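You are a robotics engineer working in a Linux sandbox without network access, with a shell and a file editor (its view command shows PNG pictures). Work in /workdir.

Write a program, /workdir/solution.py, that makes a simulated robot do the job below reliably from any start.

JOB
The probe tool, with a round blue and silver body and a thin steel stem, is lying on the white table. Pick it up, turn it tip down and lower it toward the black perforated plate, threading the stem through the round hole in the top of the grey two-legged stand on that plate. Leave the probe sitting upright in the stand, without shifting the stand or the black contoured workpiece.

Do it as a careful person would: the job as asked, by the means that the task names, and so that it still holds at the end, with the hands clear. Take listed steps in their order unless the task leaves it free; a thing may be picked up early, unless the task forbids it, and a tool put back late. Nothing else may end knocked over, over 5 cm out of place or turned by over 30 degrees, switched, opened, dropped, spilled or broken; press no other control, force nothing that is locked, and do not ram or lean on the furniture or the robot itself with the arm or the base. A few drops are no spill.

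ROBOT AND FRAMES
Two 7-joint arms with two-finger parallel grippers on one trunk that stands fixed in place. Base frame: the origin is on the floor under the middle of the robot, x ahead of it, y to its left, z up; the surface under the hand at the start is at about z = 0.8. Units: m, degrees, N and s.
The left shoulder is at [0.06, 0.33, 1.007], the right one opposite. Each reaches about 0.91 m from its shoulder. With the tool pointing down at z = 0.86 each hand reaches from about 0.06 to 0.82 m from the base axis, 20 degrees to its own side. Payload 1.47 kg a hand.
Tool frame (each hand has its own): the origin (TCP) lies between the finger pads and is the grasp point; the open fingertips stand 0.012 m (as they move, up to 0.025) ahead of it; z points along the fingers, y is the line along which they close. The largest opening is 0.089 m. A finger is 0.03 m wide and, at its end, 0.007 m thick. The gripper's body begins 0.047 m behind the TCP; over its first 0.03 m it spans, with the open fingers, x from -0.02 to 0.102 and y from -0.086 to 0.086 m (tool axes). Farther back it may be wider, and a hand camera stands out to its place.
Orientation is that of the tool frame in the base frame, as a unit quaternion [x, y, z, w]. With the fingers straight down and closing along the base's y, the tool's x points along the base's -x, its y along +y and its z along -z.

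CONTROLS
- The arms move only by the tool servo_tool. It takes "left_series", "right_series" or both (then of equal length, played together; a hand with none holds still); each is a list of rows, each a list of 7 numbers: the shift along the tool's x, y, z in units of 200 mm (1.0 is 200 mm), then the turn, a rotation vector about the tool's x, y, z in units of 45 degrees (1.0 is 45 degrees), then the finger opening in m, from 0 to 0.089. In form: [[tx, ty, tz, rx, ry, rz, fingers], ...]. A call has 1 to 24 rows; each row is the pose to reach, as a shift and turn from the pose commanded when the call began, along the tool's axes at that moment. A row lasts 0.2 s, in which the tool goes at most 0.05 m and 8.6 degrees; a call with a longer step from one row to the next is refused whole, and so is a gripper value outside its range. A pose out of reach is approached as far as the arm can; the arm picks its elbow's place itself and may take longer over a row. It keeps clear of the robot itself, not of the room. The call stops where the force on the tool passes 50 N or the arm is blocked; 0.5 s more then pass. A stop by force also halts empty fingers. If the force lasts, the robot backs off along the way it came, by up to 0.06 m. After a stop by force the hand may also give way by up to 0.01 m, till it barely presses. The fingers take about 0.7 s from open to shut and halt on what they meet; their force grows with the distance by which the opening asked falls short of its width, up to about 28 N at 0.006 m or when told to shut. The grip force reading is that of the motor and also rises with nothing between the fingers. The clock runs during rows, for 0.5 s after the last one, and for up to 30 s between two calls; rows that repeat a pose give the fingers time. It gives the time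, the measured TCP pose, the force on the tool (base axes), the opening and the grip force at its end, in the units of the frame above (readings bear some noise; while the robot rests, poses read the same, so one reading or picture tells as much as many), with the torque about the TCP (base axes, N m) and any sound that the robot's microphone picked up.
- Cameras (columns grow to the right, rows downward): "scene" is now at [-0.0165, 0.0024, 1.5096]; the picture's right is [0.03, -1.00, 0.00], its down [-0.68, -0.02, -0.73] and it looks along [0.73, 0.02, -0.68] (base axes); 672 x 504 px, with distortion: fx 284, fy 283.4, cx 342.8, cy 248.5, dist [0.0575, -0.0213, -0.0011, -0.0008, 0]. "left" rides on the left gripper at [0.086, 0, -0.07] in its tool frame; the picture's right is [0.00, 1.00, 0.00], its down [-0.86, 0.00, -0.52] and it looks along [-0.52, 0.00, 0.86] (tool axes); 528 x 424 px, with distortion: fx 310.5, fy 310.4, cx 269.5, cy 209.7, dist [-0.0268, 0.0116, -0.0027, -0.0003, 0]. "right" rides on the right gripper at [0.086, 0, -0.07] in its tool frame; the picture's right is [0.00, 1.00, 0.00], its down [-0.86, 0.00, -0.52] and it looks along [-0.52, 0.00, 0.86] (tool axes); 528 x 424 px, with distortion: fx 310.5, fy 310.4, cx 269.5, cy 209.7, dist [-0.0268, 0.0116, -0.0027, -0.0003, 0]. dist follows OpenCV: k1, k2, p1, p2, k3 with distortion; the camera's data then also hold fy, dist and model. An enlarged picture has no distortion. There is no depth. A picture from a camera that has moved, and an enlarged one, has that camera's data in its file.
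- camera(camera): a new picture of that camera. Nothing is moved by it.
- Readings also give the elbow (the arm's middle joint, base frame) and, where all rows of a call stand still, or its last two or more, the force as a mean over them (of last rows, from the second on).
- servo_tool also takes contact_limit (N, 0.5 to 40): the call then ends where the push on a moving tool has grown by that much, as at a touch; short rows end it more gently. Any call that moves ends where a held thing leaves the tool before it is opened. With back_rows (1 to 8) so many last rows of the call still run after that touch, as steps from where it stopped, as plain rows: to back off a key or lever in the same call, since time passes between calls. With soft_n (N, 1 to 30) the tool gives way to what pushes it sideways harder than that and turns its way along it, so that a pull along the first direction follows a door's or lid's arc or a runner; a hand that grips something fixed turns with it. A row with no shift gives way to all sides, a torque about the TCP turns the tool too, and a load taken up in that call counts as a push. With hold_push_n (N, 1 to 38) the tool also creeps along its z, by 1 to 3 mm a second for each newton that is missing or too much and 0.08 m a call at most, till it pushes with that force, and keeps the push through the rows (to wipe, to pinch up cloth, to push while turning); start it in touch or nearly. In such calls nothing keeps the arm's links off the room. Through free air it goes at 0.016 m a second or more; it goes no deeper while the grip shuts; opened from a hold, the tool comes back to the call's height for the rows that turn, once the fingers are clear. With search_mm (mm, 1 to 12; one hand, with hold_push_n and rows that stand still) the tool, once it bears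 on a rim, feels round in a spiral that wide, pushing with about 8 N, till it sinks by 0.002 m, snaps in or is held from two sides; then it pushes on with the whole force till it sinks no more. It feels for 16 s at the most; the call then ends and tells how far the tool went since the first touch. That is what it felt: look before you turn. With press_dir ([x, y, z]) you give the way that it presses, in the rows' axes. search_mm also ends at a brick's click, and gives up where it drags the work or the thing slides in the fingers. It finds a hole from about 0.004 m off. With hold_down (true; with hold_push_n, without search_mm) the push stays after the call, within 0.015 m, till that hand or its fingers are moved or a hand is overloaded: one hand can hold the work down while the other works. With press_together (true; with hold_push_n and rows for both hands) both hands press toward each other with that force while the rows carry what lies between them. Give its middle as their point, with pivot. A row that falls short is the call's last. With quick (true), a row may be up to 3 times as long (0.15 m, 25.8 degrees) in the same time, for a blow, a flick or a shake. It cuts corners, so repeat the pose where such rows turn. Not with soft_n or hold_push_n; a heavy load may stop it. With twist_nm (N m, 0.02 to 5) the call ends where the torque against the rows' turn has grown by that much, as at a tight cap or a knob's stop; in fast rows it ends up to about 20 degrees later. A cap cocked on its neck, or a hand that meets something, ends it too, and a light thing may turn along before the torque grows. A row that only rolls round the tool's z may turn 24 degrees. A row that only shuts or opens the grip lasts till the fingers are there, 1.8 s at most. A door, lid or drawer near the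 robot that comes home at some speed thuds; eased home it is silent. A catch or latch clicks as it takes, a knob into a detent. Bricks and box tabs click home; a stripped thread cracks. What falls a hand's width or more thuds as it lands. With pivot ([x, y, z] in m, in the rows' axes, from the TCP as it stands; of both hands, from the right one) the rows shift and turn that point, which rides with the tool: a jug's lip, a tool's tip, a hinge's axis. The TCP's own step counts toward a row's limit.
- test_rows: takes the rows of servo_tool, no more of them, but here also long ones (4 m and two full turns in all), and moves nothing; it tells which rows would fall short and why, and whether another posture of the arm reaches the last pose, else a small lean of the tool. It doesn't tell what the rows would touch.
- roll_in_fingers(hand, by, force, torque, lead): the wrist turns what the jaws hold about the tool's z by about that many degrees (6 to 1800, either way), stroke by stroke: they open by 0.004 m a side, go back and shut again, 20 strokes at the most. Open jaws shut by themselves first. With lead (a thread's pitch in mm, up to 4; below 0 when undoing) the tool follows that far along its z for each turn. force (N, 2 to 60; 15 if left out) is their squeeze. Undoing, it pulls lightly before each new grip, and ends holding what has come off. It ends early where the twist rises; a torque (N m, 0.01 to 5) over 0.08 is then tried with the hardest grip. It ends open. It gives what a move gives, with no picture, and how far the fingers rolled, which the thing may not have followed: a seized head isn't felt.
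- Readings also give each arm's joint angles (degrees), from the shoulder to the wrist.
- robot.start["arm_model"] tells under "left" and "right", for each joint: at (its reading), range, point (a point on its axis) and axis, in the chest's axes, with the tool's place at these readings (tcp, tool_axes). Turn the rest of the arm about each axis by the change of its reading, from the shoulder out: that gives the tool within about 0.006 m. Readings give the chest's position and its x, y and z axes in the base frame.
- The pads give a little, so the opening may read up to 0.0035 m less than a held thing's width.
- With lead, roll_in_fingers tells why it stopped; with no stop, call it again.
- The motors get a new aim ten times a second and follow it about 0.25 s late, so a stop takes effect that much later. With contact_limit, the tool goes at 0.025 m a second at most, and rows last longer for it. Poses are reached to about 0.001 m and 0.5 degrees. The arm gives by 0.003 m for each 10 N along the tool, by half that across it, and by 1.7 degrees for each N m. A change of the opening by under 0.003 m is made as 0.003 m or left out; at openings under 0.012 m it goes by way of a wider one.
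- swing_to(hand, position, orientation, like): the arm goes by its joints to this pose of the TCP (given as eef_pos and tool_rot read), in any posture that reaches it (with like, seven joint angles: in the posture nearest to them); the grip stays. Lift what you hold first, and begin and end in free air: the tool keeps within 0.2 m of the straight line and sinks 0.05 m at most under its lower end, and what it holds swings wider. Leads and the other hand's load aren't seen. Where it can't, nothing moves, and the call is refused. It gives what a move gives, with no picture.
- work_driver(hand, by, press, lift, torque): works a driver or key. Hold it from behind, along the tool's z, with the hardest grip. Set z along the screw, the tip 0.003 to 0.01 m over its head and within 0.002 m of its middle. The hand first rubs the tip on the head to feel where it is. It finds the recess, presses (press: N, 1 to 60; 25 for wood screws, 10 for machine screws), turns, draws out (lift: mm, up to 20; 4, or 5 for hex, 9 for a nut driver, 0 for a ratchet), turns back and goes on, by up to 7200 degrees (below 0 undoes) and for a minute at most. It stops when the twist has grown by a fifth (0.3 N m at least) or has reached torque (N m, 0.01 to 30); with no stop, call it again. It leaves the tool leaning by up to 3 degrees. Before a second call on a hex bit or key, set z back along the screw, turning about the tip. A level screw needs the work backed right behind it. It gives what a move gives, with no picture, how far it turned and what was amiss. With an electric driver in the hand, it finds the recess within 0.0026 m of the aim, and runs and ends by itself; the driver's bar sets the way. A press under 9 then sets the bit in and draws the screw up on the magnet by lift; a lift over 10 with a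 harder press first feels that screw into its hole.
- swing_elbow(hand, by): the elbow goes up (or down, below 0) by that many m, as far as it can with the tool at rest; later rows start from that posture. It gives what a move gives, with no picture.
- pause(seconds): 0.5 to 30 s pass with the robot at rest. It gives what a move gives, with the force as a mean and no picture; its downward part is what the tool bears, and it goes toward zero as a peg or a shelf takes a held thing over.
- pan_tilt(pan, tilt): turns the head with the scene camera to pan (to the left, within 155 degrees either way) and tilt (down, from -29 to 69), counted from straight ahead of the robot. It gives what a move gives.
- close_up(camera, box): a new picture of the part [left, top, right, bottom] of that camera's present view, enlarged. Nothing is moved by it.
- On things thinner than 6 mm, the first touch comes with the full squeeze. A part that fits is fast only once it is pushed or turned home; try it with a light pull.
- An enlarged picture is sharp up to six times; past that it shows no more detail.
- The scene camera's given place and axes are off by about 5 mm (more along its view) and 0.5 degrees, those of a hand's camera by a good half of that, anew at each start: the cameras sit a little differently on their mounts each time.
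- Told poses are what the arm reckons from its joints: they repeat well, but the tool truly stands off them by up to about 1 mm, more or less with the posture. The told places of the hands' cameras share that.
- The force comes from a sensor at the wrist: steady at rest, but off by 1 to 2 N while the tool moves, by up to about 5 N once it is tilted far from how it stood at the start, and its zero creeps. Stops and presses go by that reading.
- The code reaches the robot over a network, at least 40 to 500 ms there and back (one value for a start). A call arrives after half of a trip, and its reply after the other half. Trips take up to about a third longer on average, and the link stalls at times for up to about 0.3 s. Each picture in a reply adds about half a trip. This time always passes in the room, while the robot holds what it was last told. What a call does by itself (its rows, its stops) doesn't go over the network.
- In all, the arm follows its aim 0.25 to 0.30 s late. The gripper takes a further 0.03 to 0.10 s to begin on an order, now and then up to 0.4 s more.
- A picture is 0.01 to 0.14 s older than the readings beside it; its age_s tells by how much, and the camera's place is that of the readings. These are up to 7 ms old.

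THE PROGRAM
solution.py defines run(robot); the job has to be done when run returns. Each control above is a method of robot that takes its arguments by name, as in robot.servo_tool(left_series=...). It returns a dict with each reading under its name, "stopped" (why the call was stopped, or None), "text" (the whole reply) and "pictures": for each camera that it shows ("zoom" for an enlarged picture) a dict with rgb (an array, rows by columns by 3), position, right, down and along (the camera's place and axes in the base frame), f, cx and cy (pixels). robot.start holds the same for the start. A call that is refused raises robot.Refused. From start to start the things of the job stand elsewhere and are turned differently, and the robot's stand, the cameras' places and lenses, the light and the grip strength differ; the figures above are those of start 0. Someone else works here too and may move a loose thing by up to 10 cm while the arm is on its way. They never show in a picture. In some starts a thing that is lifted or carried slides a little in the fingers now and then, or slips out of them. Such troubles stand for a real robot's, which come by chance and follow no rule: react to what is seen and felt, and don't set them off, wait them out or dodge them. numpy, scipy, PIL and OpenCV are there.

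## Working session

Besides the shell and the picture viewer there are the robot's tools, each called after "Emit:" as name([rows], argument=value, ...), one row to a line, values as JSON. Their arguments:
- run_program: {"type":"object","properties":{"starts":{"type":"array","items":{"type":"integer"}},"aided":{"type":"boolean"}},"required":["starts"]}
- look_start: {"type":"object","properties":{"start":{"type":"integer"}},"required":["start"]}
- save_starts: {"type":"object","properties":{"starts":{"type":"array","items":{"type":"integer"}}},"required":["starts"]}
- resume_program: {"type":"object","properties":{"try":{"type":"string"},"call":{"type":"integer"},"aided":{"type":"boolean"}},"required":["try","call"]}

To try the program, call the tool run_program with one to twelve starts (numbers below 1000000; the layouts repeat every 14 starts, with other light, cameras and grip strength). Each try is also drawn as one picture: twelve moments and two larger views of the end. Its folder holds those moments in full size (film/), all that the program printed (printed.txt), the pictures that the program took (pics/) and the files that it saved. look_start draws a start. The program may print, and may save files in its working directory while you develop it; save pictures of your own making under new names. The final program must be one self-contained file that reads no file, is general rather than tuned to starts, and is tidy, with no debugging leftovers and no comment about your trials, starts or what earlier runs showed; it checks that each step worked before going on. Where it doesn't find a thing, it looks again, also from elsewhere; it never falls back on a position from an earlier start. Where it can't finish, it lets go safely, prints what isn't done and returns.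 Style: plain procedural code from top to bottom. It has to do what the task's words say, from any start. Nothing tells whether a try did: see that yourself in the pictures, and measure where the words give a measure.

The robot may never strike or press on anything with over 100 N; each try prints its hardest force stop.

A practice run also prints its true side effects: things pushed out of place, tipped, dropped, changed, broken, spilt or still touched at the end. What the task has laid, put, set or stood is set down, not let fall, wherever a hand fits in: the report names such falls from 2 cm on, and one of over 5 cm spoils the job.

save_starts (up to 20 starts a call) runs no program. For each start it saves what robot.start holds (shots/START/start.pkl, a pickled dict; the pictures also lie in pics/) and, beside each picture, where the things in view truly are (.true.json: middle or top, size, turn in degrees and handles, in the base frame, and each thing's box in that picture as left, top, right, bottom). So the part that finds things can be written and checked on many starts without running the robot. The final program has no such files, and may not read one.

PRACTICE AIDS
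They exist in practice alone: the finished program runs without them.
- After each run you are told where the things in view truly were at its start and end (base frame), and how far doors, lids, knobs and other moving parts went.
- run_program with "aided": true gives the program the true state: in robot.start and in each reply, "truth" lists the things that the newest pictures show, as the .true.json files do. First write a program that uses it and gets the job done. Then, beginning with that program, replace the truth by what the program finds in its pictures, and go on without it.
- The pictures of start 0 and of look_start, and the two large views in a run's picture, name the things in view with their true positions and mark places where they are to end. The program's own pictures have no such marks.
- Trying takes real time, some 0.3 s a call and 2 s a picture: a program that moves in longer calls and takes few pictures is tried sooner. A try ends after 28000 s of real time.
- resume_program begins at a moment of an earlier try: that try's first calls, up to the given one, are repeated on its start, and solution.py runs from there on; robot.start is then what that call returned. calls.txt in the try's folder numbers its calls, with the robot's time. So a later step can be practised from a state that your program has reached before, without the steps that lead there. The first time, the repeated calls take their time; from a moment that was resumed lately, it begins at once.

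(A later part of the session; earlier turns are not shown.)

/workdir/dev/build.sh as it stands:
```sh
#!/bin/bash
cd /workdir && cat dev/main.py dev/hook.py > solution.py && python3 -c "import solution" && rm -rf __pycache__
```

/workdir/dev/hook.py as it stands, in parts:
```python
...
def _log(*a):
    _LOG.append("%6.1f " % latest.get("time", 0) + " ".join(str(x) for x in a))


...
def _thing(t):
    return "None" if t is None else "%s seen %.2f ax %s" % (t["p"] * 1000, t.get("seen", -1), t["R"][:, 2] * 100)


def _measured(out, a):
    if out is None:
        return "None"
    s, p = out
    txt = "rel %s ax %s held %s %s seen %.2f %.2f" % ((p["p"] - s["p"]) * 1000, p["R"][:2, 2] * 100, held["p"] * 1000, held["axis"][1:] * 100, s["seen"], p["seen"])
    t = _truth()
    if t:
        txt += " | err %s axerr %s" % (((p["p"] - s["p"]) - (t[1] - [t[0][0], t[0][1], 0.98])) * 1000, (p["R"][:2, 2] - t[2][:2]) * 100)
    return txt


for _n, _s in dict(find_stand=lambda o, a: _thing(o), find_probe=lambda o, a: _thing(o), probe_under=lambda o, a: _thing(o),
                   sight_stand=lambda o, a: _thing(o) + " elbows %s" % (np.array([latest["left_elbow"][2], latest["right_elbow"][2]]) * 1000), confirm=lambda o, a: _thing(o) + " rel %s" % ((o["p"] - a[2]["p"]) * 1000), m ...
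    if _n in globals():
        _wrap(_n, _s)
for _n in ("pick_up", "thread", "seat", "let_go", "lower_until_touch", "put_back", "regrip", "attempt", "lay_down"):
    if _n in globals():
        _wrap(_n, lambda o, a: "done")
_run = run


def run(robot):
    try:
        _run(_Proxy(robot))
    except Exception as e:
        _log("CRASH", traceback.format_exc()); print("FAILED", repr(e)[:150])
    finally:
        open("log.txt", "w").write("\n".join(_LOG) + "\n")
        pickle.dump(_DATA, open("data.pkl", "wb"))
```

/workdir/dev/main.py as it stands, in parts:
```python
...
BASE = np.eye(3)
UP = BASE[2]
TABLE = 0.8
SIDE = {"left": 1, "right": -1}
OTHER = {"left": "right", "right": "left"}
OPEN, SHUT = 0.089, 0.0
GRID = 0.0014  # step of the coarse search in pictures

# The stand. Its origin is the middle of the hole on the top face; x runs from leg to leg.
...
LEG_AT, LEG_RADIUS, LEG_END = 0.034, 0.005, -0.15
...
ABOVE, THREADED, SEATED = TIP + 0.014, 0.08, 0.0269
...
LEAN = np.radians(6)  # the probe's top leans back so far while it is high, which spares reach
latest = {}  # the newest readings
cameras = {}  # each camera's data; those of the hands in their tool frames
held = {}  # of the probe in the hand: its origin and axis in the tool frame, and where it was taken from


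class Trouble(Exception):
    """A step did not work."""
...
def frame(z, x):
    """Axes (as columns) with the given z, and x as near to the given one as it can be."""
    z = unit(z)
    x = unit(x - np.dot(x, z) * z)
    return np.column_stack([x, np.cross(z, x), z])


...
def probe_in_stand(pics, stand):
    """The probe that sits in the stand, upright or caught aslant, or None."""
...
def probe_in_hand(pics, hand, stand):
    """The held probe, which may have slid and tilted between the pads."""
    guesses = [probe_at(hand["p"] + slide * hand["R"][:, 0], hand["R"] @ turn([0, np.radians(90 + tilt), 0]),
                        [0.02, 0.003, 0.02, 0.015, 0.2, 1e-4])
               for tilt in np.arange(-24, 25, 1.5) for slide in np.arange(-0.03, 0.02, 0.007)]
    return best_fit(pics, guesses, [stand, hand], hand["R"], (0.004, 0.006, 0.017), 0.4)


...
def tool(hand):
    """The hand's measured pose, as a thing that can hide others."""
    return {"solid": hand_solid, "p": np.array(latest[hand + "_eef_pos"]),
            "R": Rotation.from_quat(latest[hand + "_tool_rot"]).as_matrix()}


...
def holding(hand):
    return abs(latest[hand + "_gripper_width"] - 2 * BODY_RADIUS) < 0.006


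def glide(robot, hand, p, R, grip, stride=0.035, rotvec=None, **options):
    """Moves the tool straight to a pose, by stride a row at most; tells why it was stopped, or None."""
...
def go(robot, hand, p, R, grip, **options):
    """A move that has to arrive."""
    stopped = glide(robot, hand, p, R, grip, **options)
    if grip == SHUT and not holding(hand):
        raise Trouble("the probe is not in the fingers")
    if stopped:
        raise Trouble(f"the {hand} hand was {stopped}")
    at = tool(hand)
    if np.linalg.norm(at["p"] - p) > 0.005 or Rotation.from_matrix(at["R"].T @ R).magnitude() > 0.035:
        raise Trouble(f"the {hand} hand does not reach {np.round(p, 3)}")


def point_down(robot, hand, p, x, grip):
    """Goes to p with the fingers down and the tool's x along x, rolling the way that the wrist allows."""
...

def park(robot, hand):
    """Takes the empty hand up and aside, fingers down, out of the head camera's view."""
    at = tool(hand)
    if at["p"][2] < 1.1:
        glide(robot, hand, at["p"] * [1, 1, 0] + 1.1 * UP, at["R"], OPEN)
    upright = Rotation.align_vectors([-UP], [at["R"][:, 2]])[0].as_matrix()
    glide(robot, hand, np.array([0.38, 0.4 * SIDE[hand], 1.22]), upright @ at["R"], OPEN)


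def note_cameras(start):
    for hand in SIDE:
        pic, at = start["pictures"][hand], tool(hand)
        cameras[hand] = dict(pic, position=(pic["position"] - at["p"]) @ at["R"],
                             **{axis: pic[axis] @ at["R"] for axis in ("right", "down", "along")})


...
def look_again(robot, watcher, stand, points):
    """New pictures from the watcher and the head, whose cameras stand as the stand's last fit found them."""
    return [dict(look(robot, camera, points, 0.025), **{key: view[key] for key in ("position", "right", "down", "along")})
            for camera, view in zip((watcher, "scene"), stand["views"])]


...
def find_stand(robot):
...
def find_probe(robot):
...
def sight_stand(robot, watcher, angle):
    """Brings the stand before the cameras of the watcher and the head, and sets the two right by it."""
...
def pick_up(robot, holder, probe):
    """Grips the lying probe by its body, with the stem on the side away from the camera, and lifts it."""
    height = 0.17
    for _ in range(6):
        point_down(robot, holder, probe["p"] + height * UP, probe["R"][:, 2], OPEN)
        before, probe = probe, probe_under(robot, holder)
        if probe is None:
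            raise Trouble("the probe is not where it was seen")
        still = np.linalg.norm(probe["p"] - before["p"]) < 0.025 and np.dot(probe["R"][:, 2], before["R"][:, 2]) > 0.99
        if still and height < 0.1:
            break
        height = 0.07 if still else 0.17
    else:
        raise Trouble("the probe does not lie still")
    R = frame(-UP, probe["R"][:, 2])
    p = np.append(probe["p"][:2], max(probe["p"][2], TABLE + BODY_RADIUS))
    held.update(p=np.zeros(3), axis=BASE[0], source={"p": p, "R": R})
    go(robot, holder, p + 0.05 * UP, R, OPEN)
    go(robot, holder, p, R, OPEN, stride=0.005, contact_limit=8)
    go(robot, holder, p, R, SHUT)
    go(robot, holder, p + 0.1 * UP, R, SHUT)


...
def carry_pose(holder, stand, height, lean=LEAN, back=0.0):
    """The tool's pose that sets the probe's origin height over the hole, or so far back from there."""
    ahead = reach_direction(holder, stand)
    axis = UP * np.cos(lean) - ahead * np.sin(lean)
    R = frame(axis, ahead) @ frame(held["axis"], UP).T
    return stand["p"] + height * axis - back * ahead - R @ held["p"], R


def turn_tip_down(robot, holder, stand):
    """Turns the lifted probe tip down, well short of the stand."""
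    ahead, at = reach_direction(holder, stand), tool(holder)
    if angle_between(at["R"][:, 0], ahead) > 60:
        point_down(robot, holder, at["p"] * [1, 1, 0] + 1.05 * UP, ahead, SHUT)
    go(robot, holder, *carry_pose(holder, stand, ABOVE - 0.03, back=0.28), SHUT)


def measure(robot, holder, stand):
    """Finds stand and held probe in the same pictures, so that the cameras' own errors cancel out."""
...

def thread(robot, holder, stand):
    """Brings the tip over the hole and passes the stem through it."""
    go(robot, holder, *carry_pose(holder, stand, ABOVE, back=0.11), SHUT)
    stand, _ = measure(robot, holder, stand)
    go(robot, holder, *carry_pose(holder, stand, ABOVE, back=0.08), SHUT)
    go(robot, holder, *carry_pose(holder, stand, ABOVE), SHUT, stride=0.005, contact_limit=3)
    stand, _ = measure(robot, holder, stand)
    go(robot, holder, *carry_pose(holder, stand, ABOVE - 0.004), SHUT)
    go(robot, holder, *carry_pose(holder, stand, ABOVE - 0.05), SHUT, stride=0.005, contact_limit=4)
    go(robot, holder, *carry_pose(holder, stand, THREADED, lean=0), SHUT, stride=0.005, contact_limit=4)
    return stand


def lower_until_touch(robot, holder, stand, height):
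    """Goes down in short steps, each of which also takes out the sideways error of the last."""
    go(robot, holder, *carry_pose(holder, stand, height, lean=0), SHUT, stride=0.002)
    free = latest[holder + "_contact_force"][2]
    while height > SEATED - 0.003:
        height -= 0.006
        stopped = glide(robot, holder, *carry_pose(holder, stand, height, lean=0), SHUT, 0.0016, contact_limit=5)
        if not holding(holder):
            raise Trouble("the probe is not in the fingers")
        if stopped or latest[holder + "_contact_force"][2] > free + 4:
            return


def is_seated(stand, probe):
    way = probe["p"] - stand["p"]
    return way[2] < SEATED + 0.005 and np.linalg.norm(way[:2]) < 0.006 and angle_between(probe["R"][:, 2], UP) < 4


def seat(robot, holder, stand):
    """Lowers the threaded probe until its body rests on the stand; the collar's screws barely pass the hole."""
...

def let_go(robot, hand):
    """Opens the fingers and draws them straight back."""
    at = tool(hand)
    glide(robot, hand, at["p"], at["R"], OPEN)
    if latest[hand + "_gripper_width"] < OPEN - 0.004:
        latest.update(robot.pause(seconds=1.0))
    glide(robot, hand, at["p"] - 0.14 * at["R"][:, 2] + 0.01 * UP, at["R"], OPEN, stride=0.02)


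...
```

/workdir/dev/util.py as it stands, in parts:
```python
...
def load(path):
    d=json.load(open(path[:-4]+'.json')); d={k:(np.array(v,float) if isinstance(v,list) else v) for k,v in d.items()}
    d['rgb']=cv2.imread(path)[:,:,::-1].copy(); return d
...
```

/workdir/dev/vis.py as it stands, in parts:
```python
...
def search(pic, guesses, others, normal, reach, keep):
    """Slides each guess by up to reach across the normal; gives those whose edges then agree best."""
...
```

```bash
cd /workdir && python3 - <<'EOF'
s=open('dev/main.py').read()
s=s.replace('''    """A move that has to arrive."""
    stopped = glide(robot, hand, p, R, grip, **options)
''','''    """A move that has to arrive. It goes on after a touch that leaves no force, since the reading wavers."""
    before = np.array(latest[hand + "_contact_force"])
    for _ in range(3):
        stopped = glide(robot, hand, p, R, grip, **options)
        if not stopped or "contact_limit" not in options:
            break
        if np.linalg.norm(latest[hand + "_contact_force"] - before) > 1.5:
            break
''')
s=s.replace("stride=0.005, contact_limit=3)","stride=0.005, contact_limit=4)")
open('dev/main.py','w').write(s)
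EOF
dev/build.sh
cat > dev/sum.py <<'EOF'
import sys,glob,re
for d in sorted(glob.glob('runs/%s_*'%sys.argv[1]),key=lambda d:int(d.split('start')[-1])):
    L=open(d+'/log.txt').read().split('\n')
    held=[re.search(r'held (\[.*?\]) (\[.*?\])',l).groups() for l in L if ' measure rel' in l]
    seen=[float(re.search(r'seen \S+ (\S+)',l).group(1)) for l in L if ' measure rel' in l]
    f=lambda h:re.sub(r'\s+',' ',h[0]+h[1])
    print(d.split('start')[-1],'touches',sum('lower_until_touch done' in l for l in L),'looks',sum('probe_under [' in l or 'probe_under None' in l for l in L),'minseen',min(seen,default=0),f(held[0]) if held else '',f(held[-1]) if held else '',[l[7:90] for l in L if 'RAISED' in l][:3])
EOF
```

```text
(no output)
```

Emit:
run_program(starts=[38,39,42,43,44,45,46,47,48,49,50,51], aided=true)

```text
start 38: the program ran to its end; ended at 90 s after 58 calls; force stops 0; side effects: none; picture: runs/013_start38/film.png
truly, at the start (base frame, m): probe tool middle [0.391, -0.05, 0.832], turned -90.0 degrees; probe stand middle [0.882, 0.09, 0.898], turned -42.0 degrees; black contour workpiece middle [0.87, 0.27, 0.836], turned -89.0 degrees; probe power button middle [0.466, -0.05, 0.865], slid to -0.0 (shut 0.0, open 0.002); probe roller middle [0.305, -0.05, 0.832], turned to -0.0 degrees (shut 0.0, open 360.0)
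truly, at the end (base frame, m): probe tool middle [0.881, 0.09, 0.931], turned -118.0 degrees; probe stand middle [0.882, 0.09, 0.898], turned -42.0 degrees; black contour workpiece middle [0.87, 0.27, 0.836], turned -89.0 degrees
truly, parts that move: probe power button slides from 0 (shut) to 2 (open) mm: -0 at the start, -0 to -0 on the way, -0 at the end; probe roller turns from 0 (shut) to 360 (open) degrees: -0 at the start, -0.2 to -0 on the way, -0.2 at the end

start 39: the program ran to its end; ended at 101 s after 58 calls; force stops 0; side effects: none; picture: runs/013_start39/film.png
truly, at the start (base frame, m): probe tool middle [0.392, 0.0, 0.832], turned -90.0 degrees; probe stand middle [0.816, 0.138, 0.898], turned -134.0 degrees; black contour workpiece middle [0.87, 0.32, 0.836], turned -89.0 degrees; probe power button middle [0.466, 0.0, 0.865], slid to -0.0 (shut 0.0, open 0.002)
truly, at the end (base frame, m): probe tool middle [0.816, 0.138, 0.931], turned -117.0 degrees; probe stand middle [0.816, 0.138, 0.898], turned -134.0 degrees; black contour workpiece middle [0.87, 0.32, 0.836], turned -89.0 degrees
truly, parts that move: probe power button slides from 0 (shut) to 2 (open) mm: -0 at the start, -0 to -0 on the way, -0 at the end; probe roller turns from 0 (shut) to 360 (open) degrees: -0 at the start, -0.6 to -0 on the way, -0.6 at the end

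start 42: the program ran to its end; ended at 99 s after 58 calls; force stops 0; side effects: none; picture: runs/013_start42/film.png
truly, at the start (base frame, m): probe tool middle [0.391, -0.1, 0.832], turned -90.0 degrees; probe stand middle [0.813, 0.042, 0.898], turned -148.0 degrees; black contour workpiece middle [0.87, 0.22, 0.836], turned -89.0 degrees; probe power button middle [0.466, -0.1, 0.865], slid to -0.0 (shut 0.0, open 0.002); probe roller middle [0.305, -0.1, 0.832], turned to -0.0 degrees (shut 0.0, open 360.0)
truly, at the end (base frame, m): probe tool middle [0.812, 0.042, 0.931], turned -122.0 degrees; probe stand middle [0.813, 0.042, 0.898], turned -148.0 degrees; black contour workpiece middle [0.87, 0.22, 0.836], turned -89.0 degrees
truly, parts that move: probe power button slides from 0 (shut) to 2 (open) mm: -0 at the start, -0 to -0 on the way, -0 at the end; probe roller turns from 0 (shut) to 360 (open) degrees: -0 at the start, -0.1 to -0 on the way, -0.1 at the end

start 43: the program ran to its end; ended at 122 s after 65 calls; force stops 0; side effects: none; picture: runs/013_start43/film.png
truly, at the start (base frame, m): probe tool middle [0.392, 0.0, 0.832], turned -90.0 degrees; probe stand middle [0.878, 0.148, 0.898], turned 24.0 degrees; black contour workpiece middle [0.87, 0.32, 0.836], turned -89.0 degrees; probe power button middle [0.466, 0.0, 0.865], slid to -0.0 (shut 0.0, open 0.002); probe roller middle [0.305, 0.0, 0.832], turned to -0.0 degrees (shut 0.0, open 360.0)
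truly, at the end (base frame, m): probe tool middle [0.877, 0.148, 0.931], turned -114.0 degrees; probe stand middle [0.878, 0.148, 0.898], turned 24.0 degrees; black contour workpiece middle [0.87, 0.32, 0.836], turned -89.0 degrees
truly, parts that move: probe power button slides from 0 (shut) to 2 (open) mm: -0 at the start, -0 to -0 on the way, -0 at the end; probe roller turns from 0 (shut) to 360 (open) degrees: -0 at the start, -0 to 0.4 on the way, 0.3 at the end

start 44: the program ran to its end; ended at 91 s after 58 calls; force stops 0; side effects: none; picture: runs/013_start44/film.png
truly, at the start (base frame, m): probe tool middle [0.391, -0.05, 0.832], turned -90.0 degrees; probe stand middle [0.804, 0.081, 0.898], turned 36.0 degrees; black contour workpiece middle [0.87, 0.27, 0.836], turned -89.0 degrees
truly, at the end (base frame, m): probe tool middle [0.804, 0.081, 0.931], turned -121.0 degrees; probe stand middle [0.804, 0.081, 0.898], turned 36.0 degrees; black contour workpiece middle [0.87, 0.27, 0.836], turned -89.0 degrees
truly, parts that move: probe power button slides from 0 (shut) to 2 (open) mm: -0 at the start, -0 to -0 on the way, -0 at the end; probe roller turns from 0 (shut) to 360 (open) degrees: -0 at the start, -0.1 to 0.5 on the way, 0.5 at the end

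start 45: the program ran to its end; ended at 91 s after 58 calls; force stops 0; side effects: none; picture: runs/013_start45/film.png
truly, at the start (base frame, m): probe tool middle [0.391, -0.05, 0.832], turned -90.0 degrees; probe stand middle [0.852, 0.086, 0.898], turned 78.0 degrees; black contour workpiece middle [0.87, 0.27, 0.836], turned -89.0 degrees; probe power button middle [0.466, -0.05, 0.865], slid to -0.0 (shut 0.0, open 0.002); probe roller middle [0.305, -0.05, 0.832], turned to -0.0 degrees (shut 0.0, open 360.0)
truly, at the end (base frame, m): probe tool middle [0.852, 0.086, 0.931], turned -119.0 degrees; probe stand middle [0.852, 0.086, 0.898], turned 78.0 degrees; black contour workpiece middle [0.87, 0.27, 0.836], turned -89.0 degrees
truly, parts that move: probe power button slides from 0 (shut) to 2 (open) mm: -0 at the start, -0 to -0 on the way, -0 at the end; probe roller turns from 0 (shut) to 360 (open) degrees: -0 at the start, -0 to 0.8 on the way, 0.8 at the end

start 46: the program ran to its end; ended at 109 s after 58 calls; force stops 0; side effects: none; picture: runs/013_start46/film.png
truly, at the start (base frame, m): probe tool middle [0.391, -0.05, 0.832], turned -90.0 degrees; probe stand middle [0.805, 0.072, 0.898], turned -108.0 degrees; black contour workpiece middle [0.87, 0.27, 0.836], turned -89.0 degrees
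truly, at the end (base frame, m): probe tool middle [0.806, 0.072, 0.931], turned -122.0 degrees; probe stand middle [0.805, 0.072, 0.898], turned -108.0 degrees; black contour workpiece middle [0.87, 0.27, 0.836], turned -89.0 degrees
truly, parts that move: probe power button slides from 0 (shut) to 2 (open) mm: -0 at the start, -0 to -0 on the way, -0 at the end; probe roller turns from 0 (shut) to 360 (open) degrees: -0 at the start, -0 to 0.1 on the way, 0.1 at the end

start 47: the program ran to its end; ended at 98 s after 58 calls; force stops 0; side effects: none; picture: runs/013_start47/film.png
truly, at the start (base frame, m): probe tool middle [0.391, -0.05, 0.832], turned -90.0 degrees; probe stand middle [0.847, 0.084, 0.898], turned 12.0 degrees; black contour workpiece middle [0.87, 0.27, 0.836], turned -89.0 degrees; probe power button middle [0.466, -0.05, 0.865], slid to -0.0 (shut 0.0, open 0.002); probe roller middle [0.305, -0.05, 0.832], turned to -0.0 degrees (shut 0.0, open 360.0)
truly, at the end (base frame, m): probe tool middle [0.847, 0.084, 0.931], turned -119.0 degrees; probe stand middle [0.847, 0.084, 0.898], turned 12.0 degrees; black contour workpiece middle [0.87, 0.27, 0.836], turned -89.0 degrees
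truly, parts that move: probe power button slides from 0 (shut) to 2 (open) mm: -0 at the start, -0 to -0 on the way, -0 at the end; probe roller turns from 0 (shut) to 360 (open) degrees: -0 at the start, -0 to 0.7 on the way, 0.6 at the end

start 48: the program ran to its end; ended at 121 s after 58 calls; force stops 0; side effects: none; picture: runs/013_start48/film.png
truly, at the start (base frame, m): probe tool middle [0.391, -0.05, 0.832], turned -90.0 degrees; probe stand middle [0.908, 0.09, 0.898], turned -151.0 degrees; black contour workpiece middle [0.87, 0.27, 0.836], turned -89.0 degrees; probe power button middle [0.466, -0.05, 0.865], slid to -0.0 (shut 0.0, open 0.002); probe roller middle [0.305, -0.05, 0.832], turned to -0.0 degrees (shut 0.0, open 360.0)
truly, at the end (base frame, m): probe tool middle [0.907, 0.09, 0.931], turned -118.0 degrees; probe stand middle [0.908, 0.09, 0.898], turned -151.0 degrees; black contour workpiece middle [0.87, 0.27, 0.836], turned -89.0 degrees
truly, parts that move: probe power button slides from 0 (shut) to 2 (open) mm: -0 at the start, -0 to -0 on the way, -0 at the end; probe roller turns from 0 (shut) to 360 (open) degrees: -0 at the start, -0.3 to 0.3 on the way, -0.3 at the end

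start 49: the program ran to its end; ended at 93 s after 57 calls; force stops 0; side effects: none; picture: runs/013_start49/film.png
truly, at the start (base frame, m): probe tool middle [0.391, -0.05, 0.832], turned -90.0 degrees; probe stand middle [0.892, 0.083, 0.898], turned -62.0 degrees; black contour workpiece middle [0.87, 0.27, 0.836], turned -89.0 degrees; probe power button middle [0.466, -0.05, 0.865], slid to -0.0 (shut 0.0, open 0.002); probe roller middle [0.305, -0.05, 0.832], turned to -0.0 degrees (shut 0.0, open 360.0)
truly, at the end (base frame, m): probe tool middle [0.892, 0.083, 0.931], turned -119.0 degrees; probe stand middle [0.892, 0.083, 0.898], turned -62.0 degrees; black contour workpiece middle [0.87, 0.27, 0.836], turned -89.0 degrees
truly, parts that move: probe power button slides from 0 (shut) to 2 (open) mm: -0 at the start, -0 to -0 on the way, -0 at the end; probe roller turns from 0 (shut) to 360 (open) degrees: -0 at the start, -0 to 0.5 on the way, 0.3 at the end

start 50: the program ran to its end; ended at 102 s after 65 calls; force stops 0; side effects: none; picture: runs/013_start50/film.png
truly, at the start (base frame, m): probe tool middle [0.392, 0.0, 0.832], turned -90.0 degrees; probe stand middle [0.883, 0.134, 0.898], turned 28.0 degrees; black contour workpiece middle [0.87, 0.32, 0.836], turned -89.0 degrees; probe power button middle [0.466, 0.0, 0.865], slid to -0.0 (shut 0.0, open 0.002); probe roller middle [0.305, 0.0, 0.832], turned to -0.0 degrees (shut 0.0, open 360.0)
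truly, at the end (base frame, m): probe tool middle [0.883, 0.135, 0.931], turned -116.0 degrees; probe stand middle [0.883, 0.134, 0.898], turned 28.0 degrees; black contour workpiece middle [0.87, 0.32, 0.836], turned -89.0 degrees
truly, parts that move: probe power button slides from 0 (shut) to 2 (open) mm: -0 at the start, -0 to -0 on the way, -0 at the end; probe roller turns from 0 (shut) to 360 (open) degrees: -0 at the start, -0 to 0.3 on the way, 0.3 at the end

start 51: the program ran to its end; ended at 103 s after 58 calls; force stops 0; side effects: none; picture: runs/013_start51/film.png
truly, at the start (base frame, m): probe tool middle [0.392, -0.05, 0.832], turned -90.0 degrees; probe stand middle [0.846, 0.074, 0.898], turned 158.0 degrees; black contour workpiece middle [0.87, 0.27, 0.836], turned -89.0 degrees
truly, at the end (base frame, m): probe tool middle [0.846, 0.074, 0.931], turned -120.0 degrees; probe stand middle [0.846, 0.074, 0.898], turned 158.0 degrees; black contour workpiece middle [0.87, 0.27, 0.836], turned -89.0 degrees
truly, parts that move: probe power button slides from 0 (shut) to 2 (open) mm: -0 at the start, -0 to -0 on the way, -0 at the end; probe roller turns from 0 (shut) to 360 (open) degrees: -0 at the start, -0.1 to -0 on the way, -0.1 at the end
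```

```bash
cd /workdir && python3 dev/sum.py 013
```

```text
38 touches 1 looks 2 minseen 0.81 [ 1.6 -3.1 0.8][-0.2 0.3] [ 1.6 -3.1 0.5][-0.1 0.1] []
39 touches 1 looks 2 minseen 0.8 [1.8 3.3 4.5][-0.3 0.1] [1.1 2.3 5.2][-0.1 -0. ] []
42 touches 1 looks 2 minseen 0.81 [ 0.6 -5.5 0.9][ 0. -1.2] [ 1.1 -6.3 1.2][-0.1 -1.2] []
43 touches 2 looks 2 minseen 0.76 [-3.3 -5.3 8.2][ 0.1 -4.2] [-2.8 -6.1 4.1][0.1 0.1] []
44 touches 1 looks 2 minseen 0.75 [5. 5.5 2. ][-0.5 -0.3] [3.5 4.4 2. ][-0.2 -0.2] []
45 touches 1 looks 2 minseen 0.77 [ 0.9 -3.9 1.8][0.1 0.6] [ 2. -4.4 2.5][0.1 0.3] []
46 touches 1 looks 2 minseen 0.8 [-6.3 8. 7.1][-0.2 -6.4] [-5.9 7.9 7.7][ 0.1 -6.4] []
47 touches 1 looks 2 minseen 0.77 [1.2 1.2 2.5][-0.3 0.1] [-3.2 0.6 -1.5][-0.1 0.1] []
48 touches 1 looks 2 minseen 0.82 [-0.9 6.3 3.6][0.3 0.1] [-1.6 6.2 4. ][-0.1 0. ] []
49 touches 1 looks 2 minseen 0.77 [-3. 2.4 4.3][-0. -4.] [-2.3 1.9 4. ][ 0.2 -3.7] []
50 touches 2 looks 2 minseen 0.76 [-4.1 -4.6 5.1][-0. -4.4] [-3.7 -4.3 6.2][-0.1 -4.7] []
51 touches 1 looks 2 minseen 0.81 [2. 4.3 1.6][0.1 0.6] [1.7 3.3 1.6][0. 0.2] []
```

```bash
cd /workdir && python3 - <<'EOF'
s=open('dev/main.py').read()
s=s.replace("(0.004, 0.006, 0.017), 0.4)","(0.004, 0.011, 0.02), 0.5)")
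s=s.replace('''held = {}  # of the probe in the hand: its origin and axis in the tool frame, and where it was taken from
''','''held = {}  # the hand on the probe, the probe's origin and axis in its tool frame, and the way it came
''')
s=s.replace('''def park(robot, hand):
    """Takes the empty hand up and aside, fingers down, out of the head camera's view."""
    at = tool(hand)
    if at["p"][2] < 1.1:
        glide(robot, hand, at["p"] * [1, 1, 0] + 1.1 * UP, at["R"], OPEN)
    upright = Rotation.align_vectors([-UP], [at["R"][:, 2]])[0].as_matrix()
    glide(robot, hand, np.array([0.38, 0.4 * SIDE[hand], 1.22]), upright @ at["R"], OPEN)
''','''def fingers_down(R):
    """The nearest axes to R whose z points down."""
    return Rotation.align_vectors([-UP], [R[:, 2]])[0].as_matrix() @ R


def park(robot, hand):
    """Takes the empty hand up and aside, fingers down, out of the head camera's view."""
    at = tool(hand)
    if at["p"][2] < 1.1:
        glide(robot, hand, at["p"] * [1, 1, 0] + 1.1 * UP, at["R"], OPEN)
    glide(robot, hand, np.array([0.38, 0.4 * SIDE[hand], 1.22]), fingers_down(at["R"]), OPEN)
''')
s=s.replace('''    held.update(p=np.zeros(3), axis=BASE[0], source={"p": p, "R": R})
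''','''    held.update(hand=holder, p=np.zeros(3), axis=BASE[0], bed=(p, R[:, 0]), trail=[])
''')
s=s.replace('''def turn_tip_down(''','''def carry(robot, holder, stand, height, lean=LEAN, back=0.0, **options):
    """Takes the probe there and notes the pose for the way back."""
    go(robot, holder, *carry_pose(holder, stand, height, lean, back), SHUT, **options)
    held["trail"].append(tool(holder))


def turn_tip_down(''')
s=s.replace("go(robot, holder, *carry_pose(holder, stand, ABOVE - 0.03, back=0.28), SHUT)","carry(robot, holder, stand, ABOVE - 0.03, back=0.28)")
a=s.index('def thread('); b=s.index('def lower_until_touch')
s=s[:a]+'''def thread(robot, holder, stand):
    """Brings the tip over the hole and passes the stem through it."""
    carry(robot, holder, stand, ABOVE, back=0.11)
    stand, _ = measure(robot, holder, stand)
    carry(robot, holder, stand, ABOVE, back=0.08)
    carry(robot, holder, stand, ABOVE, **GENTLY)
    stand, _ = measure(robot, holder, stand)
    carry(robot, holder, stand, ABOVE - 0.004)
    carry(robot, holder, stand, ABOVE - 0.05, **GENTLY)
    carry(robot, holder, stand, THREADED, lean=0, **GENTLY)
    return stand


'''+s[b:]
s=s.replace('OPEN, SHUT = 0.089, 0.0\n','OPEN, SHUT = 0.089, 0.0\nGENTLY = {"stride": 0.005, "contact_limit": 4}\n')
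a=s.index('def let_go(')
s=s[:a]+'''def let_go(robot):
    """Opens the fingers and draws them straight back."""
    hand = held["hand"]
    at = tool(hand)
    glide(robot, hand, at["p"], at["R"], OPEN)
    if latest[hand + "_gripper_width"] < OPEN - 0.004:
        latest.update(robot.pause(seconds=1.0))
    held.clear()
    glide(robot, hand, at["p"] - 0.14 * at["R"][:, 2] + 0.01 * UP, at["R"], OPEN, stride=0.02)


def put_back(robot, holder):
    """Takes the probe back along the way it came, and holds it level just over where it lay."""
    at = tool(holder)
    if held["trail"]:
        at["p"][2] = max(at["p"][2], held["trail"][-1]["p"][2])
        for pose in [at, *held["trail"][::-1]]:
            if glide(robot, holder, pose["p"] + 0.012 * UP, pose["R"], SHUT, stride=0.005, contact_limit=8):
                raise Trouble("the probe does not come away from the stand")
    p, axis = held["bed"]
    go(robot, holder, p + 0.15 * UP, fingers_down(tool(holder)["R"]), SHUT)
    point_down(robot, holder, p + 0.15 * UP, axis, SHUT)
    R = frame(axis, -UP) @ frame(held["axis"], UP).T
    go(robot, holder, p + 0.04 * UP - R @ held["p"], R, SHUT)


def set_down(robot):
    """After trouble: lowers the probe, if it is still held, until something bears it, and lets go."""
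    holder = held["hand"]
    if holding(holder):
        try:
            put_back(robot, holder)
        except (Trouble, robot.Refused) as trouble:
            print(f"Cannot lay the probe back: {trouble}")
    if holding(holder):
        at = tool(holder)
        glide(robot, holder, at["p"] * [1, 1, 0] + (TABLE + 0.015) * UP, at["R"], SHUT, stride=0.003, contact_limit=6)
    let_go(robot)


def look_into(robot, watcher, stand):
    """The probe in the stand, or None."""
    return probe_in_stand(look_again(robot, watcher, stand, [stand["p"] + 0.1 * UP, stand["p"] + LEG_END * UP]), stand)


def attempt(robot, angle):
    """One go at the whole job, from empty hands."""
    for hand in SIDE:
        park(robot, hand)
    stand = find_stand(robot)
    holder = "left" if stand["p"][1] >= 0 else "right"
    watcher = OTHER[holder]
    if probe_in_stand(stand["views"], stand):
        stand = sight_stand(robot, watcher, angle)
        probe = look_into(robot, watcher, stand)
        if probe and is_seated(stand, probe):
            return
        raise Trouble("aslant")
    else:
        pick_up(robot, holder, find_probe(robot))
        turn_tip_down(robot, holder, stand)
        stand = thread(robot, holder, sight_stand(robot, watcher, angle))
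    stand = seat(robot, holder, stand)
    let_go(robot)
    park(robot, holder)
    probe = look_into(robot, watcher, stand)
    if not (probe and is_seated(stand, probe)):
        raise Trouble("the probe is not seen upright in the stand")


def run(robot):
    latest.update(robot.start)
    note_cameras(robot.start)
    for angle in (40, 47, 40, 33):
        try:
            attempt(robot, angle)
            print("Done: the probe sits upright in the stand.")
            break
        except (Trouble, robot.Refused) as trouble:
            print(f"Trouble: {trouble}")
            if held:
                set_down(robot)
    else:
        print("Not done: the probe does not sit upright in the stand.")
    for hand in SIDE:
        park(robot, hand)
'''
open('dev/main.py','w').write(s)
h=open('dev/hook.py').read()
h=h.replace('confirm=lambda o, a: _thing(o) + " rel %s" % ((o["p"] - a[2]["p"]) * 1000)','probe_in_stand=lambda o, a: _thing(o) + (" rel %s" % ((o["p"] - a[1]["p"]) * 1000) if o else "")')
h=h.replace('"regrip", "attempt", "lay_down"','"take_hold", "attempt", "set_down", "park"')
h=h.replace('''    s, p = out
''','''    s, p = out
''')
h=h.replace('_run = run\n','''_run = run
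print = lambda *a: _log("PRINT", *a)
''').replace('print("FAILED", repr(e)[:150])','__import__("builtins").print("FAILED", repr(e)[:150])')
open('dev/hook.py','w').write(h)
open('dev/fault.py','w').write('''

# ==== fault injection (practice only)
import os
_FAULTS = FAULTLIST
_n = int(open("/tmp/fault_count").read()) if os.path.exists("/tmp/fault_count") else -1
_fault = {"todo": None}


def _drop(robot, hand):
    robot.servo_tool(**{hand + "_series": [[0, 0, 0, 0, 0, 0, 0.075]] * 4})
    latest.update(robot.servo_tool(**{hand + "_series": [[0, 0, 0, 0, 0, 0, 0.0]] * 4}))
    raise Trouble("the probe is not in the fingers")


def _maybe(robot, where):
    f = _fault["todo"]
    if f and f[1] == where:
        _fault["todo"] = None
        _log("FAULT", f)
        if f[0] == "drop":
            _drop(robot, held["hand"])
        raise Trouble("injected")


_carry, _pick, _lower, _run2 = carry, pick_up, lower_until_touch, run


def carry(robot, *a, **k):
    _carry(robot, *a, **k)
    _maybe(robot, len(held["trail"]))


def pick_up(robot, *a):
    _pick(robot, *a)
    _maybe(robot, 0)


def lower_until_touch(robot, *a):
    _lower(robot, *a)
    _maybe(robot, 9)


def run(robot):
    key = int(round(abs(robot.start["left_eef_pos"][0] + robot.start["right_eef_pos"][2]) * 1e4))
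    _fault["todo"] = _FAULTS[key % len(_FAULTS)]
    _run2(robot)
'''.replace('''import os
''','').replace('''_n = int(open("/tmp/fault_count").read()) if os.path.exists("/tmp/fault_count") else -1
''',''))
EOF
cat > dev/buildf.sh <<'EOF'
#!/bin/bash
cd /workdir && cat dev/main.py dev/hook.py > solution.py && sed "s/FAULTLIST/$1/" dev/fault.py >> solution.py && python3 -c "import solution" && rm -rf __pycache__
EOF
cat > dev/sumf.py <<'EOF'
import sys,glob,re
for d in sorted(glob.glob('runs/%s_*'%sys.argv[1]),key=lambda d:int(d.split('start')[-1])):
    L=open(d+'/log.txt').read().split('\n')
    print('==',d.split('start')[-1])
    for l in L:
        if any(k in l for k in ('FAULT','PRINT','CRASH','probe_in_stand [','find_probe [','sight_stand [')+tuple(sys.argv[2:])): print('  ',re.sub(r'\s+',' ',l)[:150])
EOF
chmod +x dev/buildf.sh; dev/buildf.sh '[("stop", 9), ("stop", 2), ("stop", 9), ("stop", 4)]'
```

```text
(no output)
```

Emit:
run_program(starts=[40,41,42,43], aided=true)

```text
start 40: the program ran to its end; ended at 185 s after 96 calls; force stops 0; side effects: none; picture: runs/014_start40/film.png
truly, at the start (base frame, m): probe tool middle [0.391, -0.05, 0.832], turned -90.0 degrees; probe stand middle [0.912, 0.083, 0.898], turned -174.0 degrees; black contour workpiece middle [0.87, 0.27, 0.836], turned -89.0 degrees
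truly, at the end (base frame, m): probe tool middle [0.912, 0.083, 0.931], turned -118.0 degrees; probe stand middle [0.912, 0.083, 0.898], turned -174.0 degrees; black contour workpiece middle [0.87, 0.27, 0.836], turned -89.0 degrees
truly, parts that move: probe power button slides from 0 (shut) to 2 (open) mm: -0 at the start, -0 to -0 on the way, -0 at the end; probe roller turns from 0 (shut) to 360 (open) degrees: -0 at the start, -0.3 to 0.5 on the way, 0.3 at the end

start 41: the program ran to its end; ended at 234 s after 123 calls; force stops 0; side effects: none; picture: runs/014_start41/film.png
truly, at the start (base frame, m): probe tool middle [0.391, -0.05, 0.832], turned -90.0 degrees; probe stand middle [0.904, 0.091, 0.898], turned -167.0 degrees; black contour workpiece middle [0.87, 0.27, 0.836], turned -89.0 degrees; probe power button middle [0.466, -0.05, 0.865], slid to -0.0 (shut 0.0, open 0.002); probe roller middle [0.305, -0.05, 0.832], turned to -0.0 degrees (shut 0.0, open 360.0)
truly, at the end (base frame, m): probe tool middle [0.903, 0.091, 0.931], turned -118.0 degrees; probe stand middle [0.903, 0.091, 0.898], turned -167.0 degrees; black contour workpiece middle [0.87, 0.27, 0.836], turned -89.0 degrees
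truly, parts that move: probe power button slides from 0 (shut) to 2 (open) mm: -0 at the start, -0 to -0 on the way, -0 at the end; probe roller turns from 0 (shut) to 360 (open) degrees: -0 at the start, -0.7 to -0 on the way, -0.7 at the end

start 42: the program ran to its end; ended at 220 s after 121 calls; force stops 0; side effects: none; picture: runs/014_start42/film.png
truly, at the start (base frame, m): probe tool middle [0.391, -0.1, 0.832], turned -90.0 degrees; probe stand middle [0.813, 0.042, 0.898], turned -148.0 degrees; black contour workpiece middle [0.87, 0.22, 0.836], turned -89.0 degrees; probe power button middle [0.466, -0.1, 0.865], slid to -0.0 (shut 0.0, open 0.002); probe roller middle [0.305, -0.1, 0.832], turned to -0.0 degrees (shut 0.0, open 360.0)
truly, at the end (base frame, m): probe tool middle [0.813, 0.042, 0.931], turned -123.0 degrees; probe stand middle [0.813, 0.042, 0.898], turned -147.0 degrees; black contour workpiece middle [0.87, 0.22, 0.836], turned -89.0 degrees
truly, parts that move: probe power button slides from 0 (shut) to 2 (open) mm: -0 at the start, -0 to -0 on the way, -0 at the end; probe roller turns from 0 (shut) to 360 (open) degrees: -0 at the start, -0.7 to -0 on the way, -0.7 at the end

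start 43: the program ran to its end; ended at 201 s after 104 calls; force stops 0; side effects: none; picture: runs/014_start43/film.png
truly, at the start (base frame, m): probe tool middle [0.392, 0.0, 0.832], turned -90.0 degrees; probe stand middle [0.878, 0.148, 0.898], turned 24.0 degrees; black contour workpiece middle [0.87, 0.32, 0.836], turned -89.0 degrees; probe power button middle [0.466, 0.0, 0.865], slid to -0.0 (shut 0.0, open 0.002); probe roller middle [0.305, 0.0, 0.832], turned to -0.0 degrees (shut 0.0, open 360.0)
truly, at the end (base frame, m): probe tool middle [0.379, -0.008, 0.832], turned -90.0 degrees; probe stand middle [0.878, 0.148, 0.898], turned 24.0 degrees; black contour workpiece middle [0.87, 0.32, 0.836], turned -89.0 degrees
truly, parts that move: probe power button slides from 0 (shut) to 2 (open) mm: -0 at the start, -0 to -0 on the way, -0 at the end; probe roller turns from 0 (shut) to 360 (open) degrees: -0 at the start, -0 to 0.6 on the way, 0.4 at the end
```

```bash
cd /workdir && python3 dev/sumf.py 014
```

```text
== 40
    10.3 find_probe [471.4 -51.4 831.6] seen 0.78 ax [100. 1.2 1.7]
    41.9 sight_stand [905. 77.1 980.5] seen 0.85 ax [ 0. -0. 100.] elbows [1274.9 1148. ]
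    44.8 FAULT ('stop', 2)
    44.8 PRINT Trouble: injected
    89.9 find_probe [472.9 -50.8 831.6] seen 0.78 ax [100. 1.4 1.7]
    118.8 sight_stand [906. 76.7 980.3] seen 0.88 ax [ 0. -0. 100.] elbows [1095. 1065.]
    176.2 probe_in_stand [ 904.7 77.5 1007.2] seen 0.79 ax [ 0. -0.2 100. ] rel [-0.8 0.5 26.7]
    176.2 PRINT Done: the probe sits upright in the stand.
== 41
    10.1 find_probe [476.7 -51.8 830. ] seen 0.77 ax [100. 0.5 1.8]
    42.4 sight_stand [903.9 87. 981. ] seen 0.89 ax [ -0. 0. 100.] elbows [1274.9 1146. ]
    84.7 FAULT ('stop', 9)
    84.7 PRINT Trouble: injected
    144.3 find_probe [476.1 -48.1 829.8] seen 0.80 ax [100. 1.3 2.1]
    172.5 sight_stand [903.4 86.7 981.4] seen 0.92 ax [ -0. 0. 100.] elbows [1089. 1065.1]
    226.1 probe_in_stand [ 902.1 88.1 1007.2] seen 0.81 ax [ 0. -0.1 100. ] rel [-0.6 1. 26.2]
    226.1 PRINT Done: the probe sits upright in the stand.
== 42
    10.3 find_probe [ 481.7 -101.6 826.9] seen 0.80 ax [100. -0.5 1.7]
    40.7 sight_stand [814.5 46. 980.1] seen 0.88 ax [ -0. 0. 100.] elbows [1291.1 1127. ]
    79.7 FAULT ('stop', 9)
    79.7 PRINT Trouble: injected
    136.0 find_probe [ 478.4 -106.6 826.9] seen 0.83 ax [100. -0.7 1.6]
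    162.1 sight_stand [814.1 46.3 980.1] seen 0.91 ax [ -0. 0. 100.] elbows [1098.9 1108.1]
    211.8 probe_in_stand [ 815.2 47.8 1005.9] seen 0.86 ax [ 0.2 -0.1 100. ] rel [ 0.5 1. 25.9]
    211.8 PRINT Done: the probe sits upright in the stand.
== 43
    10.5 find_probe [468.2 -6.6 824.5] seen 0.83 ax [100. -0.2 0.9]
    43.7 sight_stand [879.7 151.5 977.9] seen 0.85 ax [ -0. -0. 100.] elbows [1285.3 1081.9]
    90.2 FAULT ('stop', 9)
    90.2 PRINT Trouble: injected
    159.8 find_probe [455.5 -14.6 824.7] seen 0.82 ax [100. -0.9 0.8]
    165.2 PRINT Trouble: the left hand does not reach [ 0.5 -0. 1. ]
    173.2 find_probe [455.3 -14.6 824.8] seen 0.82 ax [100. -0.9 0.6]
    184.5 PRINT Trouble: the left hand does not reach [ 0.5 -0. 1. ]
    194.8 find_probe [455.3 -14.6 824.8] seen 0.85 ax [100. -0.8 0.9]
    198.6 PRINT Trouble: the left hand does not reach [ 0.5 -0. 1. ]
    198.6 PRINT Not done: the probe does not sit upright in the stand.
```

```bash
cd /workdir && python3 - <<'EOF'
import pickle,numpy as np
for r in ('014_start43','014_start41'):
  for t,p,S in pickle.load(open('runs/%s/data.pkl'%r,'rb')):
    if 'measure_scene' in t or 'find_stand' in t or 'under' in t: print(r[-2:],t[:14],S['time'],S['left_eef_pos'],S['left_joint angles'],np.round(S['left_elbow'],2), S['right_joint angles'])
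EOF
tail -12 runs/014_start43/calls.txt | cut -c1-250
```

```text
43 00_find_stand_ 5.9 [0.3793, 0.4002, 1.2195] [68.5, -40.1, -41.9, 93.3, -28.6, 115.8, -159.4] [0.03 0.49 1.26] [54.3, -33.0, -38.7, 94.2, -21.4, 111.3, -167.6]
43 03_probe_under 19.7 [0.4691, -0.0072, 0.9954] [51.6, 11.0, -13.4, 98.9, 2.7, 70.5, 37.6] [0.14 0.25 1.28] [54.3, -33.0, -38.6, 94.2, -21.4, 111.3, -167.6]
43 04_probe_under 22.1 [0.464, -0.0021, 0.8957] [54.9, 14.6, -16.7, 111.6, 5.3, 54.2, 35.5] [0.14 0.24 1.28] [54.3, -33.0, -38.6, 94.2, -21.4, 111.3, -167.6]
43 05_find_stand_ 36.3 [0.6133, 0.2666, 1.1359] [-39.2, 11.4, 31.4, 138.1, -37.2, -66.1, 14.1] [0.16 0.37 1.29] [54.3, -33.0, -38.6, 94.2, -21.4, 111.3, -167.6]
43 09_measure_sce 47.1 [0.7613, 0.205, 1.1676] [-24.6, 32.0, 33.3, 104.7, -29.4, -46.2, 5.5] [0.25 0.38 1.23] [149.0, -71.9, -108.2, 71.6, 48.9, 38.4, -116.8]
43 11_measure_sce 55.9 [0.8571, 0.1553, 1.1685] [-12.5, 50.1, 33.7, 73.8, -28.8, -29.9, 0.8] [0.31 0.36 1.16] [149.0, -71.9, -108.2, 71.6, 48.9, 38.3, -116.8]
43 13_measure_sce 66.5 [0.8739, 0.1474, 1.06] [-9.3, 59.1, 30.2, 71.4, -28.3, -31.3, -2.6] [0.34 0.35 1.12] [149.0, -72.0, -108.2, 71.6, 48.8, 38.3, -116.8]
43 14_find_stand_ 155.4 [0.4074, 0.2733, 1.1457] [-145.7, -9.2, 149.6, 77.6, -175.3, -94.7, -175.4] [0.15 0.3  1.29] [93.4, 36.8, -139.2, 94.1, 25.2, 113.4, -111.1]
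43 17_find_stand_ 168.9 [0.401, 0.2801, 1.1468] [-145.0, -7.9, 148.1, 79.2, -175.2, -94.8, -172.8] [0.14 0.3  1.29] [93.3, 36.5, -139.2, 93.6, 25.2, 113.7, -111.0]
43 20_find_stand_ 190.4 [0.3685, 0.3869, 1.1836] [-155.1, 2.3, 141.5, 82.3, -174.9, -94.7, 16.7] [0.1  0.35 1.3 ] [93.3, 36.5, -139.1, 93.7, 25.2, 113.5, -110.9]
41 00_find_stand_ 5.9 [0.3798, 0.4003, 1.2201] [61.0, -36.3, -40.5, 93.8, -24.7, 113.1, -163.9] [0.02 0.47 1.27] [43.3, -28.7, -34.4, 94.4, -16.5, 109.2, -173.2]
41 03_probe_under 18.7 [0.4767, -0.0523, 0.9988] [53.7, 18.2, -13.4, 88.8, 4.3, 73.6, 40.3] [0.15 0.22 1.27] [43.3, -28.7, -34.4, 94.4, -16.5, 109.2, -173.2]
41 04_probe_under 20.8 [0.4624, -0.049, 0.9032] [53.8, 19.5, -11.9, 103.0, 4.6, 58.0, 40.1] [0.16 0.22 1.27] [43.3, -28.7, -34.4, 94.4, -16.5, 109.2, -173.2]
41 05_find_stand_ 35.1 [0.6452, 0.2324, 1.1372] [-29.9, 16.3, 27.7, 131.1, -35.1, -62.8, 12.7] [0.18 0.37 1.28] [43.3, -28.7, -34.4, 94.4, -16.5, 109.2, -173.2]
41 09_measure_sce 46.1 [0.7899, 0.1478, 1.171] [-15.5, 38.2, 30.2, 93.1, -30.6, -41.5, 6.6] [0.28 0.36 1.21] [16.4, 53.1, -28.5, 69.8, 125.7, 84.8, -118.0]
41 11_measure_sce 54.5 [0.8859, 0.1012, 1.1662] [-6.3, 66.4, 43.2, 48.8, -46.6, -20.0, 6.2] [0.35 0.32 1.09] [16.4, 53.1, -28.5, 69.8, 125.7, 84.8, -118.0]
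41 13_measure_sce 64.5 [0.903, 0.0915, 1.0577] [-4.2, 77.6, 46.2, 43.0, -50.9, -18.1, 2.9] [0.36 0.31 1.03] [16.3, 53.1, -28.4, 69.8, 125.7, 84.8, -118.0]
41 14_find_stand_ 140.2 [0.3808, 0.4, 1.2206] [68.9, -39.8, -42.3, 92.8, -28.6, 115.9, 21.0] [0.04 0.49 1.26] [31.1, -25.7, -28.1, 95.0, -12.0, 107.6, -64.8]
41 17_probe_under 150.3 [0.4754, -0.0479, 1.0004] [80.8, 22.7, -47.5, 89.8, 17.2, 74.8, 31.5] [0.12 0.19 1.26] [31.1, -25.7, -28.1, 95.0, -12.0, 107.6, -64.9]
41 18_probe_under 153.1 [0.4621, -0.0455, 0.9018] [81.3, 24.9, -44.0, 103.1, 19.3, 60.0, 30.6] [0.12 0.18 1.26] [31.1, -25.7, -28.1, 95.0, -12.0, 107.6, -64.9]
41 19_find_stand_ 166.0 [0.6451, 0.2316, 1.1392] [101.0, -75.8, -78.2, 121.2, -175.4, 16.9, 102.4] [0.16 0.6  1.09] [31.1, -25.7, -28.1, 95.0, -12.0, 107.6, -64.9]
41 23_measure_sce 175.3 [0.7886, 0.1475, 1.1703] [136.3, -79.2, -82.9, 83.1, -161.5, 12.8, 79.9] [0.3  0.49 1.07] [6.1, 69.4, -24.7, 40.2, 122.1, 86.2, -106.8]
41 25_measure_sce 183.8 [0.8845, 0.1, 1.1659] [171.5, -77.5, -109.7, 33.1, -109.7, -8.3, 43.3] [0.35 0.32 1.05] [6.0, 69.4, -24.6, 40.2, 122.0, 86.2, -106.8]
41 27_measure_sce 193.7 [0.901, 0.0912, 1.0573] [173.5, -87.8, -104.8, 32.3, -102.8, -7.3, 26.0] [0.36 0.31 1.  ] [6.0, 69.4, -24.5, 40.2, 122.0, 86.2, -106.8]
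41 29_measure_sce 214.0 [0.9017, 0.0914, 1.0035] [175.6, -94.1, -102.0, 29.7, -99.0, -10.2, 17.4] [0.35 0.3  0.97] [6.0, 69.4, -24.5, 40.2, 122.0, 86.2, -106.8]
93 187.7 s servo_tool
94 188.9 s servo_tool
95 190.4 s pan_tilt
96 190.8 s camera
97 191.3 s close_up
98 194.8 s pan_tilt
99 195.2 s camera
100 195.8 s close_up
101 196.4 s close_up
102 198.6 s servo_tool
103 200.1 s servo_tool
104 201.2 s servo_tool
```

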